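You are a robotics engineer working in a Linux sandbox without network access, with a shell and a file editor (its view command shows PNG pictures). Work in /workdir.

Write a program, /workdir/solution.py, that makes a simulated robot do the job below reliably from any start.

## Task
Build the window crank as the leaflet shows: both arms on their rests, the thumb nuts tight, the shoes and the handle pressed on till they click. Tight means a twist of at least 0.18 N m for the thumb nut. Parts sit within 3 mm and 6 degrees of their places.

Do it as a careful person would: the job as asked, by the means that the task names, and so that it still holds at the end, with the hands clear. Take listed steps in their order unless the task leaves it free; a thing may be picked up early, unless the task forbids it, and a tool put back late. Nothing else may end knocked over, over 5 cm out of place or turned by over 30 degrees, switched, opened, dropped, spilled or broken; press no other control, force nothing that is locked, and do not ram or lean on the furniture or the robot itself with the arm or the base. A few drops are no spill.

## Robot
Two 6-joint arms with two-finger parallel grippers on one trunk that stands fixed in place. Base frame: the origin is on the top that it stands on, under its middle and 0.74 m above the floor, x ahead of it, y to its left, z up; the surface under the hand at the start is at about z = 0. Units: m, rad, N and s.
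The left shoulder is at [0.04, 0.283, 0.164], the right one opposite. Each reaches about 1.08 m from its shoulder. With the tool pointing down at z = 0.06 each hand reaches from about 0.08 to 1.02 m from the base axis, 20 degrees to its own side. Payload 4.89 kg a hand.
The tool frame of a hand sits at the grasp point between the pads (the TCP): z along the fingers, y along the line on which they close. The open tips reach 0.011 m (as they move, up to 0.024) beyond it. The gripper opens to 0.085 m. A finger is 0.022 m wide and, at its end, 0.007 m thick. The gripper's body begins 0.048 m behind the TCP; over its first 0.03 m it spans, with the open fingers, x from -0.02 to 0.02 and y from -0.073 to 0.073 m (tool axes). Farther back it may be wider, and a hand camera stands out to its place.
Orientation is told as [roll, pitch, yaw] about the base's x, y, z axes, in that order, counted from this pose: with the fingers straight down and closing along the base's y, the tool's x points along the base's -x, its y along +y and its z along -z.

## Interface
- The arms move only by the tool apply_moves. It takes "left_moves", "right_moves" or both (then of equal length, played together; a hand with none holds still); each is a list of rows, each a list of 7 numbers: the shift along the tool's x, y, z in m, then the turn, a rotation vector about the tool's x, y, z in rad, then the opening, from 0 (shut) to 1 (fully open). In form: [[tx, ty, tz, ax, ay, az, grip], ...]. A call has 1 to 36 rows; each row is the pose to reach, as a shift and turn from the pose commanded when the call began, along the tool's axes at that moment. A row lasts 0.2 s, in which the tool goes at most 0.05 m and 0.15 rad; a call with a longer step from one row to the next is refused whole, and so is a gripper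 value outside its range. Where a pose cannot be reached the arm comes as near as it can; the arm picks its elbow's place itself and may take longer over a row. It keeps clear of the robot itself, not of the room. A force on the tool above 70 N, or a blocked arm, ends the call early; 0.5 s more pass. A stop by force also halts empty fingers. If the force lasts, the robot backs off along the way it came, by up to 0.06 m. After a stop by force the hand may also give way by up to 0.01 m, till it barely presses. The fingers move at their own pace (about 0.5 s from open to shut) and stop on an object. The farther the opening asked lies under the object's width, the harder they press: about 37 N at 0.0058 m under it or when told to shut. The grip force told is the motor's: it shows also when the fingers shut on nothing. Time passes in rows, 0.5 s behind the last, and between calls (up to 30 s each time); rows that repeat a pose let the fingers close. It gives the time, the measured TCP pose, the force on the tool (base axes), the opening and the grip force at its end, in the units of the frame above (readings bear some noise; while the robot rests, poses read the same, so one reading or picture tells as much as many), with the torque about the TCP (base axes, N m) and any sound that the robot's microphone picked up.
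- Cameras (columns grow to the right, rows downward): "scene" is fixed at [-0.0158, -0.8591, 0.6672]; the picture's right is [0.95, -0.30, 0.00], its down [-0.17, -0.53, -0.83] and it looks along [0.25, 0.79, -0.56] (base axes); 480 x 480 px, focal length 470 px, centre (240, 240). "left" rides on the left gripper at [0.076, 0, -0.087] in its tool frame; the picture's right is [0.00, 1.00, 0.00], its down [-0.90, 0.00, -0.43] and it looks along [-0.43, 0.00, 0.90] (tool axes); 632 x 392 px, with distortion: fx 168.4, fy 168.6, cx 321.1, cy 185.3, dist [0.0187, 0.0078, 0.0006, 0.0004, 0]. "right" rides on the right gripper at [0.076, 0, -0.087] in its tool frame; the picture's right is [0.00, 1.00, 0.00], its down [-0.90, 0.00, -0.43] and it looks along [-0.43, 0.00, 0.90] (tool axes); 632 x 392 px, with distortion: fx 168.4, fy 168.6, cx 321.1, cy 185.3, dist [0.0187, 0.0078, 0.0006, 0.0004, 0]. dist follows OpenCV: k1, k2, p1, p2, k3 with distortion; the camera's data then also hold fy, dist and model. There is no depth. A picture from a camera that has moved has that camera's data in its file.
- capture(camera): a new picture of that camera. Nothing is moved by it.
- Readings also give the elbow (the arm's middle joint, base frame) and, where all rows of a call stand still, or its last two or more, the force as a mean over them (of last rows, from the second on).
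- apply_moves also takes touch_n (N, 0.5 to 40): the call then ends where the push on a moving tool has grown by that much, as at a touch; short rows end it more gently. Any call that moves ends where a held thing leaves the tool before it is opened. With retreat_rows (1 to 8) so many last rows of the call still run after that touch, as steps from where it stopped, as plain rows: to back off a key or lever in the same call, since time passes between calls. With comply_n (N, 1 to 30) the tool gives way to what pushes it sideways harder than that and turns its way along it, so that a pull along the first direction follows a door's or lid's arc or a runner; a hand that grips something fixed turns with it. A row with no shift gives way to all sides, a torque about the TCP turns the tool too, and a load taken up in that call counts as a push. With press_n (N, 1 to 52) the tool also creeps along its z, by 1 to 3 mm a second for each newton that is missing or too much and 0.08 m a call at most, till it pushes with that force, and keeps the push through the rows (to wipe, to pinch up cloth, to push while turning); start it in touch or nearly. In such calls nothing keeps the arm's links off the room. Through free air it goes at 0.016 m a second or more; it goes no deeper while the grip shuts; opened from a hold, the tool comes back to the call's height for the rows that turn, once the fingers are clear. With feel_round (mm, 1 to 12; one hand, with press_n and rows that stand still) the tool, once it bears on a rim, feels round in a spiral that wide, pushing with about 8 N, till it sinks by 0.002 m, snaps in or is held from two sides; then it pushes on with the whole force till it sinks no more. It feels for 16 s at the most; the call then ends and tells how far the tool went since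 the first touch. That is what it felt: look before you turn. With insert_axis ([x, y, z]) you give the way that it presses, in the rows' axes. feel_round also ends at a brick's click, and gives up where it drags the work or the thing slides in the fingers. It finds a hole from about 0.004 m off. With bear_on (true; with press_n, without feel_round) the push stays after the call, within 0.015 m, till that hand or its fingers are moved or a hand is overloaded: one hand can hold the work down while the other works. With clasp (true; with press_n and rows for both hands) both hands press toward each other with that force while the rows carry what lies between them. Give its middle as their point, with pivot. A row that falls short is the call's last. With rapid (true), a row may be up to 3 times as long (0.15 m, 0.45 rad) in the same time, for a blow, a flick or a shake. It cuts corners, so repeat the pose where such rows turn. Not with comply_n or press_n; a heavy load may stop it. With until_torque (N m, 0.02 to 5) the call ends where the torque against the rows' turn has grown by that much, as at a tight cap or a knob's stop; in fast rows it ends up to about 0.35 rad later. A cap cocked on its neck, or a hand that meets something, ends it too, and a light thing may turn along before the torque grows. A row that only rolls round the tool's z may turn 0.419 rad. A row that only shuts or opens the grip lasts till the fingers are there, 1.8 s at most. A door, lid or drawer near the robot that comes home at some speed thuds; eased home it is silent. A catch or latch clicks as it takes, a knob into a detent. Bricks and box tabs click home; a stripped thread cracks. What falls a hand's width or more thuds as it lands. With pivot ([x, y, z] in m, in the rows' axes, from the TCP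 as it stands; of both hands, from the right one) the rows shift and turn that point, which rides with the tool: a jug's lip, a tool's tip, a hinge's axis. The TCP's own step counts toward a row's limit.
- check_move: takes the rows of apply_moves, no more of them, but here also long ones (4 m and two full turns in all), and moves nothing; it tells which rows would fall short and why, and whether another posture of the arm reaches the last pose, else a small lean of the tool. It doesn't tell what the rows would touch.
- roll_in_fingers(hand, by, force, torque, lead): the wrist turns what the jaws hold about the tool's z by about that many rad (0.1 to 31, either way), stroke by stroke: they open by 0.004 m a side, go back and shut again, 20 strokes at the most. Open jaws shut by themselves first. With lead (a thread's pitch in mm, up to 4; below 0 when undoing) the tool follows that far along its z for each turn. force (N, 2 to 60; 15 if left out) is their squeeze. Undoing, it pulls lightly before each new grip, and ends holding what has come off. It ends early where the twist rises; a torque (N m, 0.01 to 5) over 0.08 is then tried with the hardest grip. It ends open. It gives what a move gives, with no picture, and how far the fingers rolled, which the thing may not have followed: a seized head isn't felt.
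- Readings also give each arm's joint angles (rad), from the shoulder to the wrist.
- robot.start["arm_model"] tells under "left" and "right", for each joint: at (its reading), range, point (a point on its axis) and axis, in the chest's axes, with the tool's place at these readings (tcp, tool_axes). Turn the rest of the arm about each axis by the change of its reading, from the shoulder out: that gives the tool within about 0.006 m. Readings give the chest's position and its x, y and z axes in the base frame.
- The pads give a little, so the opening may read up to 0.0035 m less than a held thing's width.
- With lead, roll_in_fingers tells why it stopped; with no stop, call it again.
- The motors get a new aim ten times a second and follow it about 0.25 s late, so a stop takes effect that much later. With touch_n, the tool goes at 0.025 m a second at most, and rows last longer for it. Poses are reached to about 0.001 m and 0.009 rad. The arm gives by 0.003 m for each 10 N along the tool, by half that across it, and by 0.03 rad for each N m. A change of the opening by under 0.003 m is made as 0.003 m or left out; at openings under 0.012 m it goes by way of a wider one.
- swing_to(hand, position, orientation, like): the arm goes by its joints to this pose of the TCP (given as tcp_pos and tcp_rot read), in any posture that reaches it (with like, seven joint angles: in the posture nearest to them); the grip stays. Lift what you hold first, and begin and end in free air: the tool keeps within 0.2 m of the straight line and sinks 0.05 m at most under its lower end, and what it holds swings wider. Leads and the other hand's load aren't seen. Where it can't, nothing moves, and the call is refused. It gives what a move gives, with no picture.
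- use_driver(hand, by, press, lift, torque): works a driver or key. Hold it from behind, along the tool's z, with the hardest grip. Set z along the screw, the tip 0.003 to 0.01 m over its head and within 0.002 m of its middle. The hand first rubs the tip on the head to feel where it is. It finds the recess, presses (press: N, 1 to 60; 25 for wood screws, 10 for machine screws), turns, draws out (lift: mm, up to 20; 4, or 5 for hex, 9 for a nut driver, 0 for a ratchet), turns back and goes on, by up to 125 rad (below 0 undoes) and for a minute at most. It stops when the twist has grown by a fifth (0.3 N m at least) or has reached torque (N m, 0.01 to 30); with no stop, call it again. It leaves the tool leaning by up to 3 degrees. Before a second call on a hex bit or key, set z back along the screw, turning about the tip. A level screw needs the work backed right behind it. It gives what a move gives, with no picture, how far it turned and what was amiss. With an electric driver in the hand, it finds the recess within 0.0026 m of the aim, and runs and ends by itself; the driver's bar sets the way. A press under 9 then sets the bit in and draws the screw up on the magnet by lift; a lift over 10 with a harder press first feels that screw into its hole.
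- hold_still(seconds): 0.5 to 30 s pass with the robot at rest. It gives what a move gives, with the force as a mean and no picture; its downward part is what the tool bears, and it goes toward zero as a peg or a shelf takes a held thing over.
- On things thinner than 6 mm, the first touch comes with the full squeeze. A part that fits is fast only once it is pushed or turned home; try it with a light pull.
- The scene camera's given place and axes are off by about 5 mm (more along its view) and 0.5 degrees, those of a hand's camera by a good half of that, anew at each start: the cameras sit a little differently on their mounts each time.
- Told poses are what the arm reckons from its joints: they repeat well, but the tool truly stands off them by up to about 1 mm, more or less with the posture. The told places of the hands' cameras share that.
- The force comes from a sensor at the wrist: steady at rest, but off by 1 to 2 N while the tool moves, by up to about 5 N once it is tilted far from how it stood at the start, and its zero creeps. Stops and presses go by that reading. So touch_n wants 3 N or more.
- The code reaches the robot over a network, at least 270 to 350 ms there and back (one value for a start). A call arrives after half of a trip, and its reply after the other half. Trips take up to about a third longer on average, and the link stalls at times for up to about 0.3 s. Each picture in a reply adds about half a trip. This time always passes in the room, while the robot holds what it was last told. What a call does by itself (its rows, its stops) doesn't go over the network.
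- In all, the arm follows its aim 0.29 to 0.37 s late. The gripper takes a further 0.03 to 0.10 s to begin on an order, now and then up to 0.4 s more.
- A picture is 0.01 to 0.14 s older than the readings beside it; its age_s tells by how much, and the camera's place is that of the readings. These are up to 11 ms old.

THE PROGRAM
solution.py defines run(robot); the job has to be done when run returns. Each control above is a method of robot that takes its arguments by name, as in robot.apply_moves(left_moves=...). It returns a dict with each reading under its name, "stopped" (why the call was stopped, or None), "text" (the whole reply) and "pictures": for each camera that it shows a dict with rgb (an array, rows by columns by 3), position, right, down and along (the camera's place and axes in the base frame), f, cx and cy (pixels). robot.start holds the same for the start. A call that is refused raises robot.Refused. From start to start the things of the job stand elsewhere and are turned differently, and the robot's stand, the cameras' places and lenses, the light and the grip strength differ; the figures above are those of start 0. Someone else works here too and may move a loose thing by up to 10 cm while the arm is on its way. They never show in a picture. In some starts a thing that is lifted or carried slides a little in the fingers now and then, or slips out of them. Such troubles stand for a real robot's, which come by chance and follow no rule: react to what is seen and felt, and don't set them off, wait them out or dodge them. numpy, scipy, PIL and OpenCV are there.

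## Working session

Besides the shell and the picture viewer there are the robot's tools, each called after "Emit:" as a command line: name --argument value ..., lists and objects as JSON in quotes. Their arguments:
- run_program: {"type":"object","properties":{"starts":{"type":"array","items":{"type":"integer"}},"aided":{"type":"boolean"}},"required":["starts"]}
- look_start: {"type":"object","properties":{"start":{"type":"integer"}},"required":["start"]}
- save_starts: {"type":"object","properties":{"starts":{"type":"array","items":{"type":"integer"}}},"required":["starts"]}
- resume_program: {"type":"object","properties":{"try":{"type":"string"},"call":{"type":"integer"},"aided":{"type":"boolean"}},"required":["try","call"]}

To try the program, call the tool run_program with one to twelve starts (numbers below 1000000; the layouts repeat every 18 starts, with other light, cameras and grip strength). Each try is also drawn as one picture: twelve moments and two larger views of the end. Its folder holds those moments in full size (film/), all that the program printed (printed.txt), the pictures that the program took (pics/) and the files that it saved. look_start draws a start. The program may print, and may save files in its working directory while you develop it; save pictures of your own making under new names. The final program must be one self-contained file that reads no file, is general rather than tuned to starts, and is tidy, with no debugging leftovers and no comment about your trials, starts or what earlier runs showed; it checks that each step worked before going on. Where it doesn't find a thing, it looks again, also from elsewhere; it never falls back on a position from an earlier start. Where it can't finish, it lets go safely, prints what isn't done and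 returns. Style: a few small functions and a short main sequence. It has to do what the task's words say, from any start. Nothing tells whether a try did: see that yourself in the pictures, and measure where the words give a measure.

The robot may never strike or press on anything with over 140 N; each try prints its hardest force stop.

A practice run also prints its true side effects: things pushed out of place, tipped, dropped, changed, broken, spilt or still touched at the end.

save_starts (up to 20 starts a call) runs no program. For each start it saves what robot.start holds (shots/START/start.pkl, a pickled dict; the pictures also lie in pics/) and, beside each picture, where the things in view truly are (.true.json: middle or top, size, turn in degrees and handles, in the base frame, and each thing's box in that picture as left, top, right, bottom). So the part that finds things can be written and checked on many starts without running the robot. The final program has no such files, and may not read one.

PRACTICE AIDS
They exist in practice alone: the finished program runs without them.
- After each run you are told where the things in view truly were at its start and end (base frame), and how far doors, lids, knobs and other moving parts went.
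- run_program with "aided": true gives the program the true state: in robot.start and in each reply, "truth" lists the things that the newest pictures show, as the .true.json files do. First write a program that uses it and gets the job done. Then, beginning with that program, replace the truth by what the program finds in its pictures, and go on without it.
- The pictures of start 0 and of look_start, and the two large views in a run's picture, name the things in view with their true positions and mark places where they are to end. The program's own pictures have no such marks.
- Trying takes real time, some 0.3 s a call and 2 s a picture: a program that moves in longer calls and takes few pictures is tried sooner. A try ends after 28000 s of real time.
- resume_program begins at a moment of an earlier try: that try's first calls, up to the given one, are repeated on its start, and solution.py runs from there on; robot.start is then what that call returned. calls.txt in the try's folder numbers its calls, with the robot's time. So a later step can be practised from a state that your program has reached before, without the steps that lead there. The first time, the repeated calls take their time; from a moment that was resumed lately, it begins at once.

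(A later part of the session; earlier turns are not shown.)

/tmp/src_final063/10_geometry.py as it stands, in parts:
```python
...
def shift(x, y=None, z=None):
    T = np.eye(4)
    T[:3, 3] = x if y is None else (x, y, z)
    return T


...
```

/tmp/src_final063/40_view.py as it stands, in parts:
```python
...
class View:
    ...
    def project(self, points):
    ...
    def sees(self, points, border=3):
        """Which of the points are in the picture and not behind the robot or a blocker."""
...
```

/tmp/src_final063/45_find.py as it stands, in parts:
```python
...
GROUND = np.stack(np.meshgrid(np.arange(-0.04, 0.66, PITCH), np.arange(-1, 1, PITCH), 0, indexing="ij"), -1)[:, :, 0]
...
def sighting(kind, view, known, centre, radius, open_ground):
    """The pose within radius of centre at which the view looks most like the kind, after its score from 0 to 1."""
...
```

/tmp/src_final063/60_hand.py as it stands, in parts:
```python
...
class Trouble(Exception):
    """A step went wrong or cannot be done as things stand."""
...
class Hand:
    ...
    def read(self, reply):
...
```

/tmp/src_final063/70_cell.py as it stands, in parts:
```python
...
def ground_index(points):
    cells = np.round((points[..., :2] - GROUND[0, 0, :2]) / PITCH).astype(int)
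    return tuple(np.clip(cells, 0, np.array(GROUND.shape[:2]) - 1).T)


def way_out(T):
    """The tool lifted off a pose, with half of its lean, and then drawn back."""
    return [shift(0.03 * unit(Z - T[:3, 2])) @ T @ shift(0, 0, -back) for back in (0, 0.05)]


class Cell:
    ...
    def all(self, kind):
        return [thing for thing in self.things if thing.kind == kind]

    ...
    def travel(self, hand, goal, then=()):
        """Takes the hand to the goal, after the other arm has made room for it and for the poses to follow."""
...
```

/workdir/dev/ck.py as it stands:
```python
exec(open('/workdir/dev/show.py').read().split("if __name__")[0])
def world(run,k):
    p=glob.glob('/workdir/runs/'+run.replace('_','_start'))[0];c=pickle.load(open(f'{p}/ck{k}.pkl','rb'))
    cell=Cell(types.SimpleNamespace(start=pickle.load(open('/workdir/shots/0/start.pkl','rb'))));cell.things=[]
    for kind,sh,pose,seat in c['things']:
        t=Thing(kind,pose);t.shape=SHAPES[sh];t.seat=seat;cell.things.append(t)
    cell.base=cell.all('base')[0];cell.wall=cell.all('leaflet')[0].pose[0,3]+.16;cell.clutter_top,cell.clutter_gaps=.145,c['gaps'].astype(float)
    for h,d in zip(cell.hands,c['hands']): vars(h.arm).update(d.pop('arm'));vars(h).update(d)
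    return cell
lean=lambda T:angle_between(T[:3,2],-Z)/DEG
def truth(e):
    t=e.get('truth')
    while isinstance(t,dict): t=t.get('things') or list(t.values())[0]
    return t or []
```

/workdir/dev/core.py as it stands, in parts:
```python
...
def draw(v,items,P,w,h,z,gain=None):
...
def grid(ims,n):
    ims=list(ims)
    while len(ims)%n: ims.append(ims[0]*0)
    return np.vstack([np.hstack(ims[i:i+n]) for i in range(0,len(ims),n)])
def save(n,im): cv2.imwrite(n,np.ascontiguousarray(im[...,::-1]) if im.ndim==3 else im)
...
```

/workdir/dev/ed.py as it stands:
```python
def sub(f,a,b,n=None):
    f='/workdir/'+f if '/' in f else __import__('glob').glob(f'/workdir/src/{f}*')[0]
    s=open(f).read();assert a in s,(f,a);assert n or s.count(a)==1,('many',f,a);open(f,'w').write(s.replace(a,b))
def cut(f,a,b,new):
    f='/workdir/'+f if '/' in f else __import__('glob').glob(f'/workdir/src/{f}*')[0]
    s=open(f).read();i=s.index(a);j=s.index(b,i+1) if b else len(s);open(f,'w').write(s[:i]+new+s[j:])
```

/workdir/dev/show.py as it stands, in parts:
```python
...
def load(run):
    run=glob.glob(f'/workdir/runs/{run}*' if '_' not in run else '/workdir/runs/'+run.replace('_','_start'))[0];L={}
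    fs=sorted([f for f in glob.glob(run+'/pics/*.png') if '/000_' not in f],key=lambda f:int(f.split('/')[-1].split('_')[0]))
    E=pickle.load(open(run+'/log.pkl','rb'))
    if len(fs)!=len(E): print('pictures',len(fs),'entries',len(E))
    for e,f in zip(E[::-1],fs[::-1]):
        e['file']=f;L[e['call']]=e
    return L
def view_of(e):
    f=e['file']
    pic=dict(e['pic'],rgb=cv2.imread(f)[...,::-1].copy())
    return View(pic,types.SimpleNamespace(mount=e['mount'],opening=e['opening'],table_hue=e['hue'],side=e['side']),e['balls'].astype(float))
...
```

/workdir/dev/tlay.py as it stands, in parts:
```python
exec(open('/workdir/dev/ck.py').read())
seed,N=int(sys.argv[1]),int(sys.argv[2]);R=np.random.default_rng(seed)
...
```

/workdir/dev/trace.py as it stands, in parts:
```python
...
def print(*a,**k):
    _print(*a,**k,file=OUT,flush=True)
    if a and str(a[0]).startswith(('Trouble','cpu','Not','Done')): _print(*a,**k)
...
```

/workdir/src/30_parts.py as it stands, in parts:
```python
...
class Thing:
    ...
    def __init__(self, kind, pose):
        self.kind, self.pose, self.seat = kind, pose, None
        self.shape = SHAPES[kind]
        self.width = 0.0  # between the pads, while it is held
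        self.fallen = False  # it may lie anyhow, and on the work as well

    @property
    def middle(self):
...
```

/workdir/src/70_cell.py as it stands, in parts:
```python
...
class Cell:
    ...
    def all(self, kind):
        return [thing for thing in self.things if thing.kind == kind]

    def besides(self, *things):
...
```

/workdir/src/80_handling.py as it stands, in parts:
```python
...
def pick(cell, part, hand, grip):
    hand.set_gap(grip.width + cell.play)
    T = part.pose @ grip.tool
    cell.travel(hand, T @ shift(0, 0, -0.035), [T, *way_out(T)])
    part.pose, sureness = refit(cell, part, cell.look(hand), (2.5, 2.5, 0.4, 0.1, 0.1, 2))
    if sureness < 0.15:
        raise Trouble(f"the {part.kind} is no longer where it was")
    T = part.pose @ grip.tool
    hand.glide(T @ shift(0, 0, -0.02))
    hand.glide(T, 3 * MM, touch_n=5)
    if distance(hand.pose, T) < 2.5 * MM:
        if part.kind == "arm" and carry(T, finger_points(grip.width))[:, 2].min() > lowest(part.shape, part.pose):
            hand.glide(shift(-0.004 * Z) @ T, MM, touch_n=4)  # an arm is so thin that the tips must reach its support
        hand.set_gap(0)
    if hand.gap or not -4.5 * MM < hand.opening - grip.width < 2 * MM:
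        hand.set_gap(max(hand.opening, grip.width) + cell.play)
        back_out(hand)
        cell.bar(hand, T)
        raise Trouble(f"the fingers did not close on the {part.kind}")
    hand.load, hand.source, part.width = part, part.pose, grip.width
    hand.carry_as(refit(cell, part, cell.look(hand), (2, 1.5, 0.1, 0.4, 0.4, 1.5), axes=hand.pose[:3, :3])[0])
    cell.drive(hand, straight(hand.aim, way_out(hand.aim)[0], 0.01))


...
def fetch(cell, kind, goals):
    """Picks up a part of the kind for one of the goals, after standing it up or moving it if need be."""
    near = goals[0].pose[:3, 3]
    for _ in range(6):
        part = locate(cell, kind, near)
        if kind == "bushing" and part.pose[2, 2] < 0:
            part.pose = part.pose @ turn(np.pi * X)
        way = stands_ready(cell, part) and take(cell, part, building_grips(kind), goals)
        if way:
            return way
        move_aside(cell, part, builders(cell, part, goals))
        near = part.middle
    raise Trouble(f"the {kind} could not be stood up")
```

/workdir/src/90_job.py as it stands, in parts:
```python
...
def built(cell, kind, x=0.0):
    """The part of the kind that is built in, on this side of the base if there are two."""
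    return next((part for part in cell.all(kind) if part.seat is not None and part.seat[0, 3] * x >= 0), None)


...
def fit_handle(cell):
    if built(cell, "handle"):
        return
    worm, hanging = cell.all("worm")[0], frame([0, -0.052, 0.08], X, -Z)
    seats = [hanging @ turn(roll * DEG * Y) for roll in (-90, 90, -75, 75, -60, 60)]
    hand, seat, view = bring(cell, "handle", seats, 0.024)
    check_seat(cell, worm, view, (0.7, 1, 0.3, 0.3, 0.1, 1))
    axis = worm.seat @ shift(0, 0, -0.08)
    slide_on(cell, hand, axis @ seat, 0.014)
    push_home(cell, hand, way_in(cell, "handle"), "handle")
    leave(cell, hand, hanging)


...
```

```bash
cd /workdir; python3 - <<'E'
exec(open('dev/ed.py').read())
sub('30','''        self.fallen = False  # it may lie anyhow, and on the work as well
''','''        self.fallen = False  # it may lie anyhow, and on the work as well
        self.misses = 0  # grips in a row that have failed on it
''')
sub('70','''        return [thing for thing in self.things if thing.kind == kind]
''','''        """The things of the kind, apart from those that are missed so often that they may only look like it."""
        return [thing for thing in self.things if thing.kind == kind and thing.misses < 3]
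''')
sub('75','''        near = part.middle
    raise Trouble(f"no loose {kind} was found")''','''        near = part.middle
    for thing in cell.things:
        thing.misses = 0
    raise Trouble(f"no loose {kind} was found")''')
sub('80','''    cell.travel(hand, T @ shift(0, 0, -0.035), [T, *way_out(T)])
''','''    cell.travel(hand, T @ shift(0, 0, -0.035), [T, *way_out(T)])
    part.misses += 1
''')
sub('80','''    hand.load, hand.source, part.width = part, part.pose, grip.width
''','''    hand.load, hand.source, part.width, part.misses = part, part.pose, grip.width, 0
''')
sub('90','''cell.all("worm")[0], frame''','''built(cell, "worm"), frame''')
E
./mk; awk 'length>120' src/*.py
```

```text
RESUME=None
STOP=99
```

Emit:
run_program --starts '[196,197,198,199,200,201,202,203,204,205,206,207]' --aided false

```text
start 196: the program ran to its end; ended at 1591 s after 601 calls; force stops 0; side effects: none; picture: runs/066_start196/film.png
truly, at the start (base frame, m): crank operator base middle [0.364, -0.02, 0.056], turned -93.0 degrees; bushing middle [0.204, 0.164, 0.006], turned -114.0 degrees; gear arm middle [0.373, 0.32, 0.028], turned 180.0 degrees; bushing middle [0.178, 0.361, 0.011], turned 88.0 degrees; gear arm middle [0.373, 0.23, 0.028], turned 180.0 degrees; worm shaft middle [0.386, -0.274, 0.025], turned -87.0 degrees; gear cover middle [0.199, -0.438, 0.013], turned 8.0 degrees; slide shoe middle [0.223, 0.218, 0.016], turned -150.0 degrees; thumb nut middle [0.41, -0.308, 0.018], turned -79.0 degrees; slide shoe middle [0.176, 0.236, 0.007], turned 146.0 degrees; thumb nut middle [0.276, -0.293, 0.018], turned -122.0 degrees; crank handle middle [0.203, -0.335, 0.019], turned -17.0 degrees; leaflet middle [0.594, -0.015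, 0.133], turned -90.0 degrees; worm parts board middle [0.314, -0.329, 0.013], turned -87.0 degrees; gear parts board middle [0.33, 0.275, 0.011], turned -90.0 degrees
truly, at the end (base frame, m): crank operator base middle [0.363, -0.019, 0.056], turned -93.0 degrees; gear arm middle [0.36, -0.107, 0.085], turned -92.0 degrees; gear arm middle [0.368, 0.069, 0.085], turned 87.0 degrees; worm shaft middle [0.349, -0.019, 0.08], turned -90.0 degrees; gear cover middle [0.364, -0.019, 0.092], turned -92.0 degrees; slide shoe middle [0.372, 0.137, 0.089], turned -178.0 degrees; thumb nut middle [0.362, -0.051, 0.109], turned -44.0 degrees; slide shoe middle [0.357, -0.175, 0.089], turned 7.0 degrees; thumb nut middle [0.365, 0.012, 0.109], turned -115.0 degrees; crank handle middle [0.289, -0.013, 0.053], turned -93.0 degrees; worm parts board middle [0.315, -0.329, 0.013], turned -87.0 degrees; leaflet middle [0.594, -0.015, 0.133], turned -90.0 degrees
cpu 162 calls 601

start 197: the program ran to its end; ended at 1493 s after 566 calls; force stops 0; side effects: none; picture: runs/066_start197/film.png
truly, at the start (base frame, m): crank operator base middle [0.336, 0.015, 0.056], turned -115.0 degrees; bushing middle [0.25, 0.263, 0.015], turned 1.0 degrees; gear arm middle [0.338, 0.4, 0.028], turned -169.0 degrees; bushing middle [0.169, 0.307, 0.015], turned -154.0 degrees; gear arm middle [0.356, 0.312, 0.028], turned -169.0 degrees; worm shaft middle [0.389, -0.233, 0.025], turned -91.0 degrees; gear cover middle [0.468, -0.331, 0.015], turned -4.0 degrees; slide shoe middle [0.243, 0.345, 0.016], turned -147.0 degrees; thumb nut middle [0.46, -0.392, 0.009], turned -176.0 degrees; slide shoe middle [0.213, 0.225, 0.007], turned -167.0 degrees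; thumb nut middle [0.332, -0.363, 0.018], turned 175.0 degrees; crank handle middle [0.202, -0.282, 0.019], turned -21.0 degrees; leaflet middle [0.581, -0.05, 0.133], turned -89.0 degrees; worm parts board middle [0.313, -0.283, 0.013], turned -91.0 degrees; gear parts board middle [0.304, 0.348, 0.011], turned -79.0 degrees
truly, at the end (base frame, m): crank operator base middle [0.336, 0.014, 0.056], turned -115.0 degrees; gear arm middle [0.298, -0.067, 0.085], turned -115.0 degrees; gear arm middle [0.374, 0.093, 0.085], turned 65.0 degrees; gear cover middle [0.336, 0.013, 0.092], turned 65.0 degrees; slide shoe middle [0.269, -0.129, 0.089], turned -171.0 degrees; thumb nut middle [0.322, -0.015, 0.109], turned -104.0 degrees; thumb nut middle [0.349, 0.042, 0.109], turned -125.0 degrees; crank handle middle [0.268, 0.046, 0.053], turned -115.0 degrees; worm parts board middle [0.313, -0.283, 0.013], turned -91.0 degrees; leaflet middle [0.581, -0.05, 0.133], turned -89.0 degrees
cpu 137 calls 566

start 198: the program ran to its end; ended at 1934 s after 726 calls; force stops 0; side effects: none; picture: runs/066_start198/film.png
truly, at the start (base frame, m): crank operator base middle [0.333, -0.049, 0.056], turned -90.0 degrees; bushing middle [0.281, 0.162, 0.011], turned 177.0 degrees; gear arm middle [0.308, 0.315, 0.028], turned 177.0 degrees; bushing middle [0.318, 0.367, 0.011], turned -97.0 degrees; gear arm middle [0.303, 0.225, 0.028], turned 177.0 degrees; worm shaft middle [0.355, -0.285, 0.025], turned -90.0 degrees; gear cover middle [0.365, -0.437, 0.015], turned 161.0 degrees; thumb nut middle [0.265, -0.441, 0.009], turned 176.0 degrees; thumb nut middle [0.442, -0.339, 0.009], turned -85.0 degrees; crank handle middle [0.169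, -0.335, 0.019], turned -21.0 degrees; leaflet middle [0.535, 0.03, 0.133], turned -89.0 degrees; gear parts board middle [0.262, 0.272, 0.011], turned -93.0 degrees; worm parts board middle [0.28, -0.335, 0.013], turned -90.0 degrees
truly, at the end (base frame, m): crank operator base middle [0.333, -0.048, 0.056], turned -90.0 degrees; gear arm middle [0.333, -0.136, 0.085], turned -90.0 degrees; bushing middle [0.333, -0.08, 0.072], turned 15.0 degrees; gear arm middle [0.333, 0.04, 0.085], turned 90.0 degrees; worm shaft middle [0.318, -0.048, 0.08], turned -47.0 degrees; gear cover middle [0.332, -0.048, 0.092], turned 90.0 degrees; slide shoe middle [0.333, -0.205, 0.089], turned -28.0 degrees; thumb nut middle [0.333, -0.08, 0.109], turned -160.0 degrees; slide shoe middle [0.333, 0.109, 0.089], turned 86.0 degrees; thumb nut middle [0.333, -0.017, 0.109], turned -63.0 degrees; crank handle middle [0.258, -0.048, 0.053], turned -90.0 degrees; worm parts board middle [0.28, -0.336, 0.013], turned -90.0 degrees; leaflet middle [0.535, 0.03, 0.133], turned -89.0 degrees
Trouble: there is no clear way for the left hand
Trouble: the cover slipped out of the fingers
cpu 254 calls 726

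start 199: the program ran to its end; ended at 1559 s after 563 calls; force stops 0; side effects: none; picture: runs/066_start199/film.png
truly, at the start (base frame, m): crank operator base middle [0.321, 0.015, 0.056], turned -91.0 degrees; bushing middle [0.229, 0.221, 0.006], turned 159.0 degrees; gear arm middle [0.356, 0.378, 0.028], turned 176.0 degrees; bushing middle [0.361, 0.429, 0.011], turned 128.0 degrees; gear arm middle [0.35, 0.288, 0.028], turned 176.0 degrees; worm shaft middle [0.405, -0.235, 0.025], turned -90.0 degrees; gear cover middle [0.305, -0.285, 0.018], turned -90.0 degrees; slide shoe middle [0.236, 0.425, 0.016], turned -146.0 degrees; thumb nut middle [0.473, -0.334, 0.018], turned 75.0 degrees; slide shoe middle [0.468, 0.326, 0.007], turned -141.0 degrees; thumb nut middle [0.176, -0.353, 0.01], turned -3.0 degrees; crank handle middle [0.219, -0.286, 0.019], turned -20.0 degrees; leaflet middle [0.59, 0.02, 0.133], turned -90.0 degrees; gear parts board middle [0.31, 0.336, 0.011], turned -94.0 degrees; worm parts board middle [0.33, -0.285, 0.013], turned -90.0 degrees
truly, at the end (base frame, m): crank operator base middle [0.321, 0.014, 0.056], turned -91.0 degrees; gear arm middle [0.32, -0.073, 0.085], turned -91.0 degrees; gear arm middle [0.323, 0.102, 0.085], turned 89.0 degrees; worm shaft middle [0.307, 0.014, 0.08], turned -86.0 degrees; gear cover middle [0.322, 0.014, 0.092], turned -91.0 degrees; slide shoe middle [0.318, -0.142, 0.089], turned -147.0 degrees; thumb nut middle [0.322, 0.046, 0.109], turned 82.0 degrees; thumb nut middle [0.321, -0.017, 0.109], turned 143.0 degrees; crank handle middle [0.247, 0.017, 0.053], turned -91.0 degrees; worm parts board middle [0.33, -0.286, 0.013], turned -90.0 degrees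; leaflet middle [0.59, 0.02, 0.133], turned -90.0 degrees
cpu 151 calls 563

start 200: the program ran to its end; ended at 1597 s after 640 calls; force stops 0; side effects: none; picture: runs/066_start200/film.png
truly, at the start (base frame, m): crank operator base middle [0.36, -0.048, 0.056], turned -89.0 degrees; bushing middle [0.265, 0.358, 0.015], turned 108.0 degrees; gear arm middle [0.373, 0.32, 0.028], turned 180.0 degrees; gear arm middle [0.373, 0.23, 0.028], turned 180.0 degrees; worm shaft middle [0.405, -0.285, 0.025], turned -90.0 degrees; gear cover middle [0.343, -0.44, 0.014], turned 11.0 degrees; slide shoe middle [0.23, 0.306, 0.016], turned -2.0 degrees; thumb nut middle [0.462, -0.232, 0.009], turned -142.0 degrees; slide shoe middle [0.215, 0.193, 0.016], turned 22.0 degrees; thumb nut middle [0.4, -0.345, 0.018], turned 29.0 degrees; crank handle middle [0.219, -0.336, 0.019], turned -21.0 degrees; leaflet middle [0.59, -0.03, 0.133], turned -90.0 degrees; worm parts board middle [0.33, -0.335, 0.013], turned -90.0 degrees; gear parts board middle [0.33, 0.275, 0.011], turned -90.0 degrees
truly, at the end (base frame, m): crank operator base middle [0.36, -0.047, 0.056], turned -89.0 degrees; gear arm middle [0.363, -0.135, 0.085], turned -89.0 degrees; gear arm middle [0.358, 0.04, 0.085], turned 91.0 degrees; worm shaft middle [0.346, -0.048, 0.08], turned -88.0 degrees; gear cover middle [0.36, -0.047, 0.092], turned 92.0 degrees; slide shoe middle [0.365, -0.203, 0.089], turned -89.0 degrees; thumb nut middle [0.359, -0.015, 0.109], turned 120.0 degrees; slide shoe middle [0.357, 0.109, 0.089], turned 26.0 degrees; thumb nut middle [0.361, -0.078, 0.109], turned 36.0 degrees; crank handle middle [0.286, -0.046, 0.054], turned -89.0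 degrees; worm parts board middle [0.33, -0.335, 0.013], turned -90.0 degrees; leaflet middle [0.59, -0.03, 0.133], turned -90.0 degrees
Trouble: the shoe slipped out of the fingers
cpu 190 calls 640

start 201: the program ran to its end; ended at 4479 s after 1858 calls; force stops 0; side effects: none; picture: runs/066_start201/film.png
truly, at the start (base frame, m): crank operator base middle [0.315, 0.111, 0.056], turned -122.0 degrees; bushing middle [0.324, 0.529, 0.006], turned 74.0 degrees; gear arm middle [0.366, 0.461, 0.028], turned 179.0 degrees; bushing middle [0.259, 0.418, 0.015], turned -108.0 degrees; gear arm middle [0.365, 0.371, 0.028], turned 179.0 degrees; worm shaft middle [0.405, -0.135, 0.025], turned -90.0 degrees; gear cover middle [0.305, -0.185, 0.018], turned -90.0 degrees; slide shoe middle [0.203, 0.528, 0.007], turned -123.0 degrees; thumb nut middle [0.272, -0.269, 0.018], turned 2.0 degrees; slide shoe middle [0.159, 0.332, 0.009], turned 88.0 degrees; thumb nut middle [0.424, -0.273, 0.018], turned -157.0 degrees; crank handle middle [0.219, -0.186, 0.019], turned -21.0 degrees; leaflet middle [0.593, 0.119, 0.133], turned -89.0 degrees; faucet body middle [0.4, 0.79, 0.071], turned -90.0 degrees; worm parts board middle [0.33, -0.185, 0.013], turned -90.0 degrees
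truly, at the end (base frame, m): crank operator base middle [0.315, 0.109, 0.056], turned -122.0 degrees; gear arm middle [0.268, 0.034, 0.085], turned -121.0 degrees; gear arm middle [0.361, 0.183, 0.085], turned 58.0 degrees; worm shaft middle [0.303, 0.117, 0.08], turned -123.0 degrees; gear cover middle [0.315, 0.109, 0.092], turned 58.0 degrees; slide shoe middle [0.398, 0.241, 0.089], turned -42.0 degrees; thumb nut middle [0.331, 0.136, 0.109], turned 10.0 degrees; slide shoe middle [0.131, 0.385, 0.009], turned 76.0 degrees; thumb nut middle [0.298, 0.082, 0.109], turned -135.0 degrees; crank handle middle [0.219, -0.186, 0.019], turned -21.0 degrees; leaflet middle [0.593, 0.119, 0.133], turned -89.0 degrees; worm parts board middle [0.33, -0.185, 0.013], turned -90.0 degrees; gear parts board middle [0.322, 0.416, 0.011], turned -91.0 degrees; basil pizza slice middle [0.335, -0.65, 0.021], turned -93.0 degrees; olive pizza slice middle [0.25, -0.65, 0.021], turned -90.0 degrees; serving board middle [0.25, -0.65, 0.005], turned -90.0 degrees
Trouble: no loose shoe was found
Trouble: no loose shoe was found
Trouble: no loose shoe was found
Trouble: no loose shoe was found
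Trouble: no loose shoe was found
Trouble: no loose shoe was found
Trouble: no loose shoe was found
Trouble: no loose shoe was found
Trouble: no loose shoe was found
Trouble: no loose shoe was found
Trouble: no loose shoe was found
Trouble: no loose shoe was found
Trouble: no loose shoe was found
Trouble: no loose shoe was found
Trouble: no loose shoe was found
Trouble: no loose shoe was found
FAILED 12 Trouble('gave up') 
cpu 677 calls 1858

start 202: the program ran to its end; ended at 1609 s after 599 calls; force stops 0; side effects: none; picture: runs/066_start202/film.png
truly, at the start (base frame, m): crank operator base middle [0.316, 0.018, 0.056], turned -107.0 degrees; bushing middle [0.407, 0.43, 0.006], turned 13.0 degrees; gear arm middle [0.373, 0.37, 0.028], turned 180.0 degrees; bushing middle [0.489, 0.353, 0.006], turned 92.0 degrees; gear arm middle [0.373, 0.28, 0.028], turned 180.0 degrees; worm shaft middle [0.405, -0.235, 0.025], turned -90.0 degrees; gear cover middle [0.305, -0.285, 0.018], turned -90.0 degrees; slide shoe middle [0.492, 0.293, 0.007], turned -118.0 degrees; thumb nut middle [0.398, -0.274, 0.018], turned 146.0 degrees; slide shoe middle [0.221, 0.357, 0.016], turned 63.0 degrees; thumb nut middle [0.263, -0.385, 0.01], turned -47.0 degrees; crank handle middle [0.219, -0.286, 0.019], turned -20.0 degrees; leaflet middle [0.594, 0.012, 0.133], turned -91.0 degrees; gear parts board middle [0.33, 0.325, 0.011], turned -90.0 degrees; faucet body middle [0.4, 0.69, 0.071], turned -90.0 degrees
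truly, at the end (base frame, m): crank operator base middle [0.317, 0.018, 0.056], turned -107.0 degrees; gear arm middle [0.291, -0.066, 0.085], turned -107.0 degrees; gear arm middle [0.343, 0.102, 0.085], turned 73.0 degrees; worm shaft middle [0.303, 0.021, 0.08], turned -105.0 degrees; gear cover middle [0.317, 0.017, 0.092], turned -107.0 degrees; slide shoe middle [0.364, 0.167, 0.089], turned -156.0 degrees; slide shoe middle [0.271, -0.132, 0.089], turned 32.0 degrees; thumb nut middle [0.307, -0.013, 0.109], turned 4.0 degrees; crank handle middle [0.246, 0.042, 0.053], turned -107.0 degrees; worm parts board middle [0.33, -0.285, 0.013], turned -90.0 degrees; leaflet middle [0.594, 0.012, 0.133], turned -91.0 degrees
cpu 141 calls 599

start 203: the program ran to its end; ended at 1515 s after 563 calls; force stops 0; side effects: none; picture: runs/066_start203/film.png
truly, at the start (base frame, m): crank operator base middle [0.331, 0.012, 0.056], turned 77.0 degrees; bushing middle [0.365, 0.229, 0.011], turned 123.0 degrees; gear arm middle [0.373, 0.37, 0.028], turned -180.0 degrees; bushing middle [0.192, 0.355, 0.015], turned 36.0 degrees; gear arm middle [0.373, 0.28, 0.028], turned -180.0 degrees; worm shaft middle [0.405, -0.235, 0.025], turned -90.0 degrees; gear cover middle [0.325, -0.342, 0.018], turned -110.0 degrees; slide shoe middle [0.211, 0.242, 0.016], turned -86.0 degrees; thumb nut middle [0.484, -0.364, 0.012], turned -178.0 degrees; slide shoe middle [0.202, 0.411, 0.016], turned 78.0 degrees; thumb nut middle [0.409, -0.281, 0.018], turned -147.0 degrees; crank handle middle [0.219, -0.285, 0.019], turned -21.0 degrees; leaflet middle [0.59, 0.02, 0.133], turned -90.0 degrees; gear parts board middle [0.33, 0.325, 0.011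], turned -90.0 degrees; faucet body middle [0.4, 0.69, 0.071], turned -90.0 degrees; worm parts board middle [0.33, -0.285, 0.013], turned -90.0 degrees
truly, at the end (base frame, m): crank operator base middle [0.329, 0.012, 0.056], turned 76.0 degrees; gear arm middle [0.35, 0.097, 0.085], turned 76.0 degrees; gear arm middle [0.307, -0.073, 0.085], turned -105.0 degrees; worm shaft middle [0.343, 0.008, 0.08], turned 108.0 degrees; gear cover middle [0.329, 0.011, 0.092], turned -104.0 degrees; slide shoe middle [0.29, -0.139, 0.089], turned -114.0 degrees; thumb nut middle [0.336, 0.043, 0.109], turned 63.0 degrees; slide shoe middle [0.367, 0.164, 0.089], turned -61.0 degrees; thumb nut middle [0.321, -0.019, 0.109], turned -157.0 degrees; crank handle middle [0.401, -0.006, 0.053], turned 76.0 degrees; gear parts board middle [0.33, 0.325, 0.011], turned -90.0 degrees; leaflet middle [0.59, 0.02, 0.133], turned -90.0 degrees
cpu 154 calls 563

start 204: the program ran to its end; ended at 1560 s after 593 calls; force stops 0; side effects: none; picture: runs/066_start204/film.png
truly, at the start (base frame, m): crank operator base middle [0.347, 0.022, 0.056], turned -91.0 degrees; bushing middle [0.308, 0.43, 0.006], turned -48.0 degrees; gear arm middle [0.373, 0.37, 0.028], turned 180.0 degrees; bushing middle [0.17, 0.243, 0.006], turned -179.0 degrees; gear arm middle [0.373, 0.28, 0.028], turned 180.0 degrees; worm shaft middle [0.405, -0.235, 0.025], turned -90.0 degrees; gear cover middle [0.298, -0.229, 0.018], turned 89.0 degrees; slide shoe middle [0.368, 0.222, 0.009], turned 175.0 degrees; thumb nut middle [0.425, -0.295, 0.018], turned -119.0 degrees; slide shoe middle [0.197, 0.414, 0.016], turned -118.0 degrees; thumb nut middle [0.29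, -0.384, 0.01], turned -176.0 degrees; crank handle middle [0.219, -0.286, 0.019], turned -19.0 degrees; leaflet middle [0.595, 0.038, 0.133], turned -90.0 degrees; gear parts board middle [0.33, 0.325, 0.011], turned -90.0 degrees; faucet body middle [0.4, 0.69, 0.071], turned -90.0 degrees; worm parts board middle [0.33, -0.285, 0.013], turned -90.0 degrees
truly, at the end (base frame, m): crank operator base middle [0.347, 0.022, 0.056], turned -91.0 degrees; gear arm middle [0.346, -0.066, 0.085], turned -91.0 degrees; gear arm middle [0.348, 0.11, 0.085], turned 89.0 degrees; worm shaft middle [0.332, 0.022, 0.08], turned 83.0 degrees; gear cover middle [0.347, 0.022, 0.092], turned 89.0 degrees; slide shoe middle [0.349, 0.178, 0.089], turned -44.0 degrees; thumb nut middle [0.347, 0.054, 0.109], turned -98.0 degrees; slide shoe middle [0.346, -0.134, 0.089], turned 106.0 degrees; thumb nut middle [0.346, -0.009, 0.109], turned -94.0 degrees; crank handle middle [0.272, 0.023, 0.053], turned -91.0 degrees; worm parts board middle [0.33, -0.285, 0.013], turned -90.0 degrees; leaflet middle [0.595, 0.038, 0.133], turned -90.0 degrees
Trouble: the fingers did not close on the shoe
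cpu 165 calls 593

start 205: the program ran to its end; ended at 1727 s after 608 calls; force stops 0; side effects: none; picture: runs/066_start205/film.png
truly, at the start (base frame, m): crank operator base middle [0.351, -0.076, 0.056], turned -85.0 degrees; bushing middle [0.267, 0.157, 0.015], turned -8.0 degrees; gear arm middle [0.373, 0.27, 0.028], turned 180.0 degrees; bushing middle [0.182, 0.329, 0.006], turned -93.0 degrees; gear arm middle [0.373, 0.18, 0.028], turned 180.0 degrees; worm shaft middle [0.405, -0.335, 0.025], turned -90.0 degrees; gear cover middle [0.305, -0.385, 0.018], turned -90.0 degrees; slide shoe middle [0.222, 0.23, 0.016], turned 46.0 degrees; thumb nut middle [0.491, -0.347, 0.009], turned -131.0 degrees; slide shoe middle [0.16, 0.195, 0.007], turned 146.0 degrees; thumb nut middle [0.206, -0.274, 0.013], turned 9.0 degrees; crank handle middle [0.219, -0.386, 0.019], turned -20.0 degrees; leaflet middle [0.588, -0.062, 0.133], turned -90.0 degrees; gear parts board middle [0.33, 0.225, 0.011], turned -90.0 degrees; worm parts board middle [0.33, -0.385, 0.013], turned -90.0 degrees; faucet body middle [0.4, 0.59, 0.071], turned -90.0 degrees
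truly, at the end (base frame, m): crank operator base middle [0.35, -0.077, 0.056], turned -85.0 degrees; gear arm middle [0.358, -0.165, 0.085], turned -85.0 degrees; gear arm middle [0.343, 0.012, 0.085], turned 95.0 degrees; worm shaft middle [0.335, -0.078, 0.08], turned -85.0 degrees; gear cover middle [0.351, -0.076, 0.092], turned -86.0 degrees; slide shoe middle [0.338, 0.08, 0.089], turned 24.0 degrees; thumb nut middle [0.353, -0.108, 0.109], turned -119.0 degrees; slide shoe middle [0.364, -0.233, 0.089], turned 57.0 degrees; thumb nut middle [0.348, -0.045, 0.109], turned -106.0 degrees; crank handle middle [0.275, -0.083, 0.053], turned -85.0 degrees; worm parts board middle [0.33, -0.385, 0.013], turned -90.0 degrees; leaflet middle [0.588, -0.062, 0.133], turned -90.0 degrees
cpu 162 calls 608

start 206: the program ran to its end; ended at 1808 s after 720 calls; force stops 0; side effects: none; picture: runs/066_start206/film.png
truly, at the start (base frame, m): crank operator base middle [0.329, 0.023, 0.056], turned -90.0 degrees; bushing middle [0.169, 0.406, 0.011], turned -86.0 degrees; gear arm middle [0.373, 0.37, 0.028], turned 180.0 degrees; bushing middle [0.187, 0.327, 0.015], turned 133.0 degrees; gear arm middle [0.373, 0.28, 0.028], turned 180.0 degrees; worm shaft middle [0.403, -0.267, 0.025], turned -97.0 degrees; gear cover middle [0.322, -0.384, 0.018], turned -1.0 degrees; slide shoe middle [0.274, 0.425, 0.007], turned 43.0 degrees; thumb nut middle [0.409, -0.32, 0.018], turned -20.0 degrees; slide shoe middle [0.164, 0.272, 0.009], turned 76.0 degrees; thumb nut middle [0.397, -0.188, 0.009], turned -173.0 degrees; leaflet middle [0.59, 0.02, 0.133], turned -90.0 degrees; faucet body middle [0.4, 0.69, 0.071], turned -90.0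 degrees; worm parts board middle [0.323, -0.307, 0.013], turned -97.0 degrees
truly, at the end (base frame, m): crank operator base middle [0.329, 0.022, 0.056], turned -90.0 degrees; gear arm middle [0.329, -0.065, 0.085], turned -90.0 degrees; worm shaft middle [0.314, 0.022, 0.08], turned -90.0 degrees; gear cover middle [0.329, 0.023, 0.092], turned 90.0 degrees; slide shoe middle [0.328, -0.134, 0.089], turned -32.0 degrees; thumb nut middle [0.329, -0.009, 0.109], turned 13.0 degrees; thumb nut middle [0.329, 0.054, 0.109], turned -139.0 degrees; crank handle middle [0.254, 0.023, 0.053], turned -90.0 degrees; worm parts board middle [0.323, -0.307, 0.013], turned -97.0 degrees; leaflet middle [0.59, 0.02, 0.133], turned -90.0 degrees
Trouble: the fingers did not close on the bushing
Trouble: the fingers did not close on the bushing
cpu 207 calls 720

start 207: the program ran to its end; ended at 1845 s after 714 calls; force stops 0; side effects: none; picture: runs/066_start207/film.png
truly, at the start (base frame, m): crank operator base middle [0.259, 0.044, 0.056], turned 137.0 degrees; bushing middle [0.18, 0.411, 0.015], turned 149.0 degrees; gear arm middle [0.315, 0.419, 0.028], turned -173.0 degrees; bushing middle [0.202, 0.349, 0.015], turned 96.0 degrees; gear arm middle [0.326, 0.33, 0.028], turned -173.0 degrees; worm shaft middle [0.355, -0.235, 0.025], turned -90.0 degrees; gear cover middle [0.255, -0.285, 0.018], turned -90.0 degrees; slide shoe middle [0.203, 0.277, 0.016], turned 157.0 degrees; thumb nut middle [0.191, -0.351, 0.018], turned 71.0 degrees; slide shoe middle [0.155, 0.312, 0.016], turned 132.0 degrees; thumb nut middle [0.217, -0.186, 0.012], turned -11.0 degrees; crank handle middle [0.169, -0.285, 0.019], turned -20.0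 degrees; leaflet middle [0.542, 0.029, 0.133], turned -89.0 degrees; faucet body middle [0.35, 0.69, 0.071], turned -90.0 degrees; leaflet middle [0.543, 1.03, 0.133], turned -90.0 degrees
truly, at the end (base frame, m): crank operator base middle [0.255, 0.045, 0.056], turned 137.0 degrees; gear arm middle [0.192, 0.106, 0.085], turned 137.0 degrees; gear arm middle [0.319, -0.017, 0.085], turned -44.0 degrees; worm shaft middle [0.265, 0.055, 0.08], turned 139.0 degrees; gear cover middle [0.256, 0.044, 0.092], turned -43.0 degrees; slide shoe middle [0.369, -0.064, 0.089], turned 111.0 degrees; thumb nut middle [0.233, 0.066, 0.109], turned 129.0 degrees; slide shoe middle [0.142, 0.153, 0.089], turned 50.0 degrees; thumb nut middle [0.278, 0.023, 0.109], turned 14.0 degrees; crank handle middle [0.308, 0.097, 0.053], turned 137.0 degrees; gear parts board middle [0.277, 0.369, 0.011], turned -83.0 degrees; leaflet middle [0.542, 0.029, 0.133], turned -89.0 degrees
Trouble: the arm slipped out of the fingers
Trouble: the shoe did not click
cpu 244 calls 714
```

```bash
cd /workdir; grep -n -E "notice|inspect shoe|HUNT|hunt shoe|== step|cal " runs/066_start201/trace.txt | cut -c1-200 | awk 'NR<=8 || /inspect|HUNT|hunt|step 1[12]/' | head -40; cat dev/show.py
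```

```text
2: cal left skew[ 0. -0.  0.] base[316.  110.1  -0.4] yaw-121.7
3: cal right skew[ 0.3 -1.1  0.4] base[316.  110.1  -0.4] yaw-121.7
4: #63 notice 8s arm[366 460] arm[366 370] bus[324 530] bus[262 418] sho[204 526] sho[162 334]
5: #69 notice 7s arm[366 460] arm[366 370] bus[324 530] bus[262 418] sho[204 526] sho[162 334] cov[ 304 -186] wor[ 406 -136] han[ 218 -186] nut[ 272 -270] nut[ 426 -274]
6:== step 1 at call 69
18:== step 2 at call 102
30:== step 3 at call 133
42:== step 4 at call 162
118:== step 11 at call 338
120: #353 inspect shoe False [162. 334.  12.] tilt0 2s
121: #359 inspect shoe True [204.3 528.5   8.1] tilt0 2s
150:== step 12 at call 443
172:   hunt shoe 0.72
173: #518 HUNT shoe False b[77.5  0.   0. ] 10s
174: #518 inspect shoe False [274.5  41.9  -0.3] tilt0 2s
196:   hunt shoe 0.94
197:   hunt shoe -0.00
198: #611 HUNT shoe False b[-137.    -7.5   80.7] 20s
199: #620 inspect shoe False [381.3 229.1  80.5] tilt41 1s
221:   hunt shoe 0.44
222: #701 HUNT shoe False b[50.6  0.   0. ] 10s
223: #701 inspect shoe False [288.6  65.7   0.3] tilt0 2s
245:   hunt shoe 1.03
246:   hunt shoe 0.41
247: #794 HUNT shoe False b[ -35.8 -147.3   83.3] 21s
248: #800 inspect shoe False [209.  216.7  83.5] tilt66 1s
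270:   hunt shoe 0.50
271: #885 HUNT shoe False b[-82.2   0.   -0. ] 10s
272: #885 inspect shoe False [358.4 178.6  -0. ] tilt0 2s
294:   hunt shoe 1.02
295:   hunt shoe 0.42
296: #977 HUNT shoe False b[ -26.  -147.4   94.8] 21s
297: #983 inspect shoe False [204.1 209.   95.1] tilt67 1s
320:   hunt shoe 0.99
321:   hunt shoe 0.54
322: #1078 HUNT shoe False b[ 73.8 -22.   99.3] 24s
323: #1084 inspect shoe False [257.6  57.6  99.2] tilt43 1s
346:   hunt shoe 0.67
347: #1173 HUNT shoe False b[38.3  0.   0. ] 9s
348: #1173 inspect shoe False [295.6  76.3  -0.1] tilt0 2s
# show.py RUN call[:zoomwidth] ... ; draws the fits of these pictures
exec(open('/workdir/dev/core.py').read())
np.set_printoptions(suppress=True,linewidth=170,precision=1)
def load(run):
    run=glob.glob(f'/workdir/runs/{run}*' if '_' not in run else '/workdir/runs/'+run.replace('_','_start'))[0];L={}
    fs=sorted([f for f in glob.glob(run+'/pics/*.png') if '/000_' not in f],key=lambda f:int(f.split('/')[-1].split('_')[0]))
    E=pickle.load(open(run+'/log.pkl','rb'))
    if len(fs)!=len(E): print('pictures',len(fs),'entries',len(E))
    for e,f in zip(E[::-1],fs[::-1]):
        e['file']=f;L[e['call']]=e
    return L
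def view_of(e):
    f=e['file']
    pic=dict(e['pic'],rgb=cv2.imread(f)[...,::-1].copy())
    return View(pic,types.SimpleNamespace(mount=e['mount'],opening=e['opening'],table_hue=e['hue'],side=e['side']),e['balls'].astype(float))
def things_of(e): return [Thing(k,T) for k,T in e['things']]
if __name__=='__main__':
    L=load(sys.argv[1]);ims=[]
    for a in sys.argv[2:]:
        c,*o=a.split(':');e=L[int(c)];v=view_of(e);items=[(SHAPES[k],T) for k,T in e['fits']]
        if 'n' in o: items=[]
        if 'all' in o: items=[(SHAPES[k],T) for k,T in e['things'] if k!='foot']
        w=[int(x) for x in o if x.isdigit()]
        if w:
            P=carry(e['fits'][-1][1],middle_of(e['fits'][-1][0])) if e['fits'] and 't' not in o else carry(v.tool,[0,0,.04])
            im=draw(v,items,P,w[0],w[0]*392/632,632/w[0]);im=cv2.resize(im,(632,392))
        else:
            P=carry(v.camera,[-.03,.06,1]);im=draw(v,items,P,632,392,1)
        cv2.putText(im,a,(4,14),0,.5,(255,255,0));ims.append(im)
    save('/tmp/a.png',grid(ims,2 if len(ims)<5 else 3))
```

```bash
cd /workdir; sed -n '118,122p;150,171p' runs/066_start201/trace.txt | cut -c1-100; cat > /tmp/t1.py <<'E'
exec(open('/workdir/dev/ck.py').read())
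L=load('066_201');cell=world('066_201',12)
P=np.array([.131,.385,.009]);ims=[]
print('gap',cell.clutter_gaps[ground_index(P[None])])
for c,e in sorted(L.items()):
    if 338<c<520 and not 359<c<443 or c in(60,63):
        v=view_of(e);s=v.sees(P[None])[0];d=np.linalg.norm((v.eye-P)[:2])
        px=v.project(P[None])[0]
        inside=(px>0).all() and px[0]<632 and px[1]<392
        sc=sighting('shoe',v,[t for t in cell.things if t.kind!='shoe'],P,.02,np.ones(GROUND.shape[:2],bool))[0] if inside else 0
        print(c,e['side'],v.eye*1e3,s,f'd{d:.2f} sc{sc:.2f}',px)
        if inside and d<.33:
            im=draw(v,[],P,160,100,2.5);cv2.putText(im,str(c),(4,14),0,.5,(255,255,0));ims.append(im)
save('/tmp/a.png',grid(ims[:12],3))
E
./py /tmp/t1.py
```

```text
== step 11 at call 338
first shoe
 #353 inspect shoe False [162. 334.  12.] tilt0 2s
 #359 inspect shoe True [204.3 528.5   8.1] tilt0 2s
  plan shoe 0s left cost0.6 lean15/15 goal[398.2 242.   88.5] tilt0
== step 12 at call 443
second shoe
 #446 notice 0s han[ 218 -186]
 #449 notice 0s han[ 218 -186]
 #452 notice 0s han[ 218 -186]
 #455 notice 0s han[ 218 -186]
 #458 notice 0s han[ 218 -186]
 #461 notice 0s han[ 218 -186]
 #464 notice 0s han[ 218 -186]
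 #467 notice 0s han[ 218 -186]
 #470 notice 0s han[ 218 -186]
 #473 notice 0s han[ 218 -186]
 #476 notice 0s han[ 218 -186]
 #479 notice 0s han[ 218 -186]
 #482 notice 0s han[ 218 -186]
 #485 notice 0s han[ 218 -186]
 #491 notice 0s han[ 218 -186]
 #496 notice 0s han[ 218 -186]
 #500 notice 0s han[ 218 -186]
 #503 notice 0s han[ 218 -186]
 #506 notice 0s han[ 218 -186]
 #509 notice 0s han[ 218 -186]
gap [0.1]
60 left [352.2 415.3 276.2] False d0.22 sc0.00 [ 277.1 -277.1]
63 left [211.8 416.1 275.4] True d0.09 sc0.10 [294.7  27. ]
347 right [278.3 290.4  79.8] True d0.18 sc0.12 [284.4 191.8]
353 left [157.6 336.3 247.6] True d0.06 sc0.41 [347.5 138.3]
356 left [203.5 525.2 147.4] False d0.16 sc0.00 [231.2 -43.4]
359 left [293.4 525.6 114.2] True d0.21 sc0.20 [446.  219.2]
443 left [426.7 286.3 230. ] True d0.31 sc0.22 [ 80.5 153.6]
446 left [ 200.4 -113.1  276.7] False d0.50 sc0.00 [-36.1 145.4]
449 left [198.6 120.  277.5] True d0.27 sc0.25 [109.4  75.9]
452 left [458.  -99.6 276.3] False d0.58 sc0.00 [-50.  193.1]
455 left [451.3 132.9 276.9] True d0.41 sc0.28 [ 61.8 157.1]
458 right [ 202.8 -380.2  279.9] False d0.77 sc0.00 [1058.9 -589.1]
461 left [191.3 278.3 274.5] True d0.12 sc0.24 [321.6  85.8]
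464 right [ 378.5 -341.1  282.1] False d0.77 sc0.00 [1861.6 -539.5]
467 left [383.2 342.9 276.3] False d0.26 sc0.00 [ 233.2 -462.9]
470 left [153.2 519.5 277.2] False d0.14 sc0.00 [318.8 -44.7]
473 left [382.4 545.  276.5] False d0.30 sc0.00 [ 151.4 -813.2]
476 right [ 295.4 -113.5  250.2] False d0.52 sc0.00 [-17.5 147.6]
479 right [295.8 107.1 250.7] True d0.32 sc0.11 [152.3 151.7]
482 right [ 556.4 -112.   251.9] True d0.65 sc0.05 [134.6 233.1]
485 right [555.5 107.6 251.5] True d0.51 sc0.07 [218.8 231.7]
491 left [ 292.  -342.4  247. ] False d0.75 sc0.00 [-339.9  134.9]
496 right [295.6 327.5 251.5] True d0.17 sc0.10 [286.  151.1]
500 right [ 547.6 -296.   251.2] False d0.80 sc0.00 [-445.3  124.4]
503 left [544.3 283.1 246.9] True d0.43 sc0.09 [337.  230.5]
506 left [292.4 555.8 247.4] True d0.24 sc0.36 [423.6 150.6]
509 left [552.1 557.6 246.4] False d0.46 sc0.01 [382.8 229.9]
512 right [280.7  74.2 313.3] False d0.34 sc0.00 [ -30.4 -485.1]
515 right [256.1 -64.1 288. ] False d0.47 sc0.00 [388.6 219. ]
518 right [114.9 -15.7 240.1] True d0.40 sc0.13 [614.   70.9]
```

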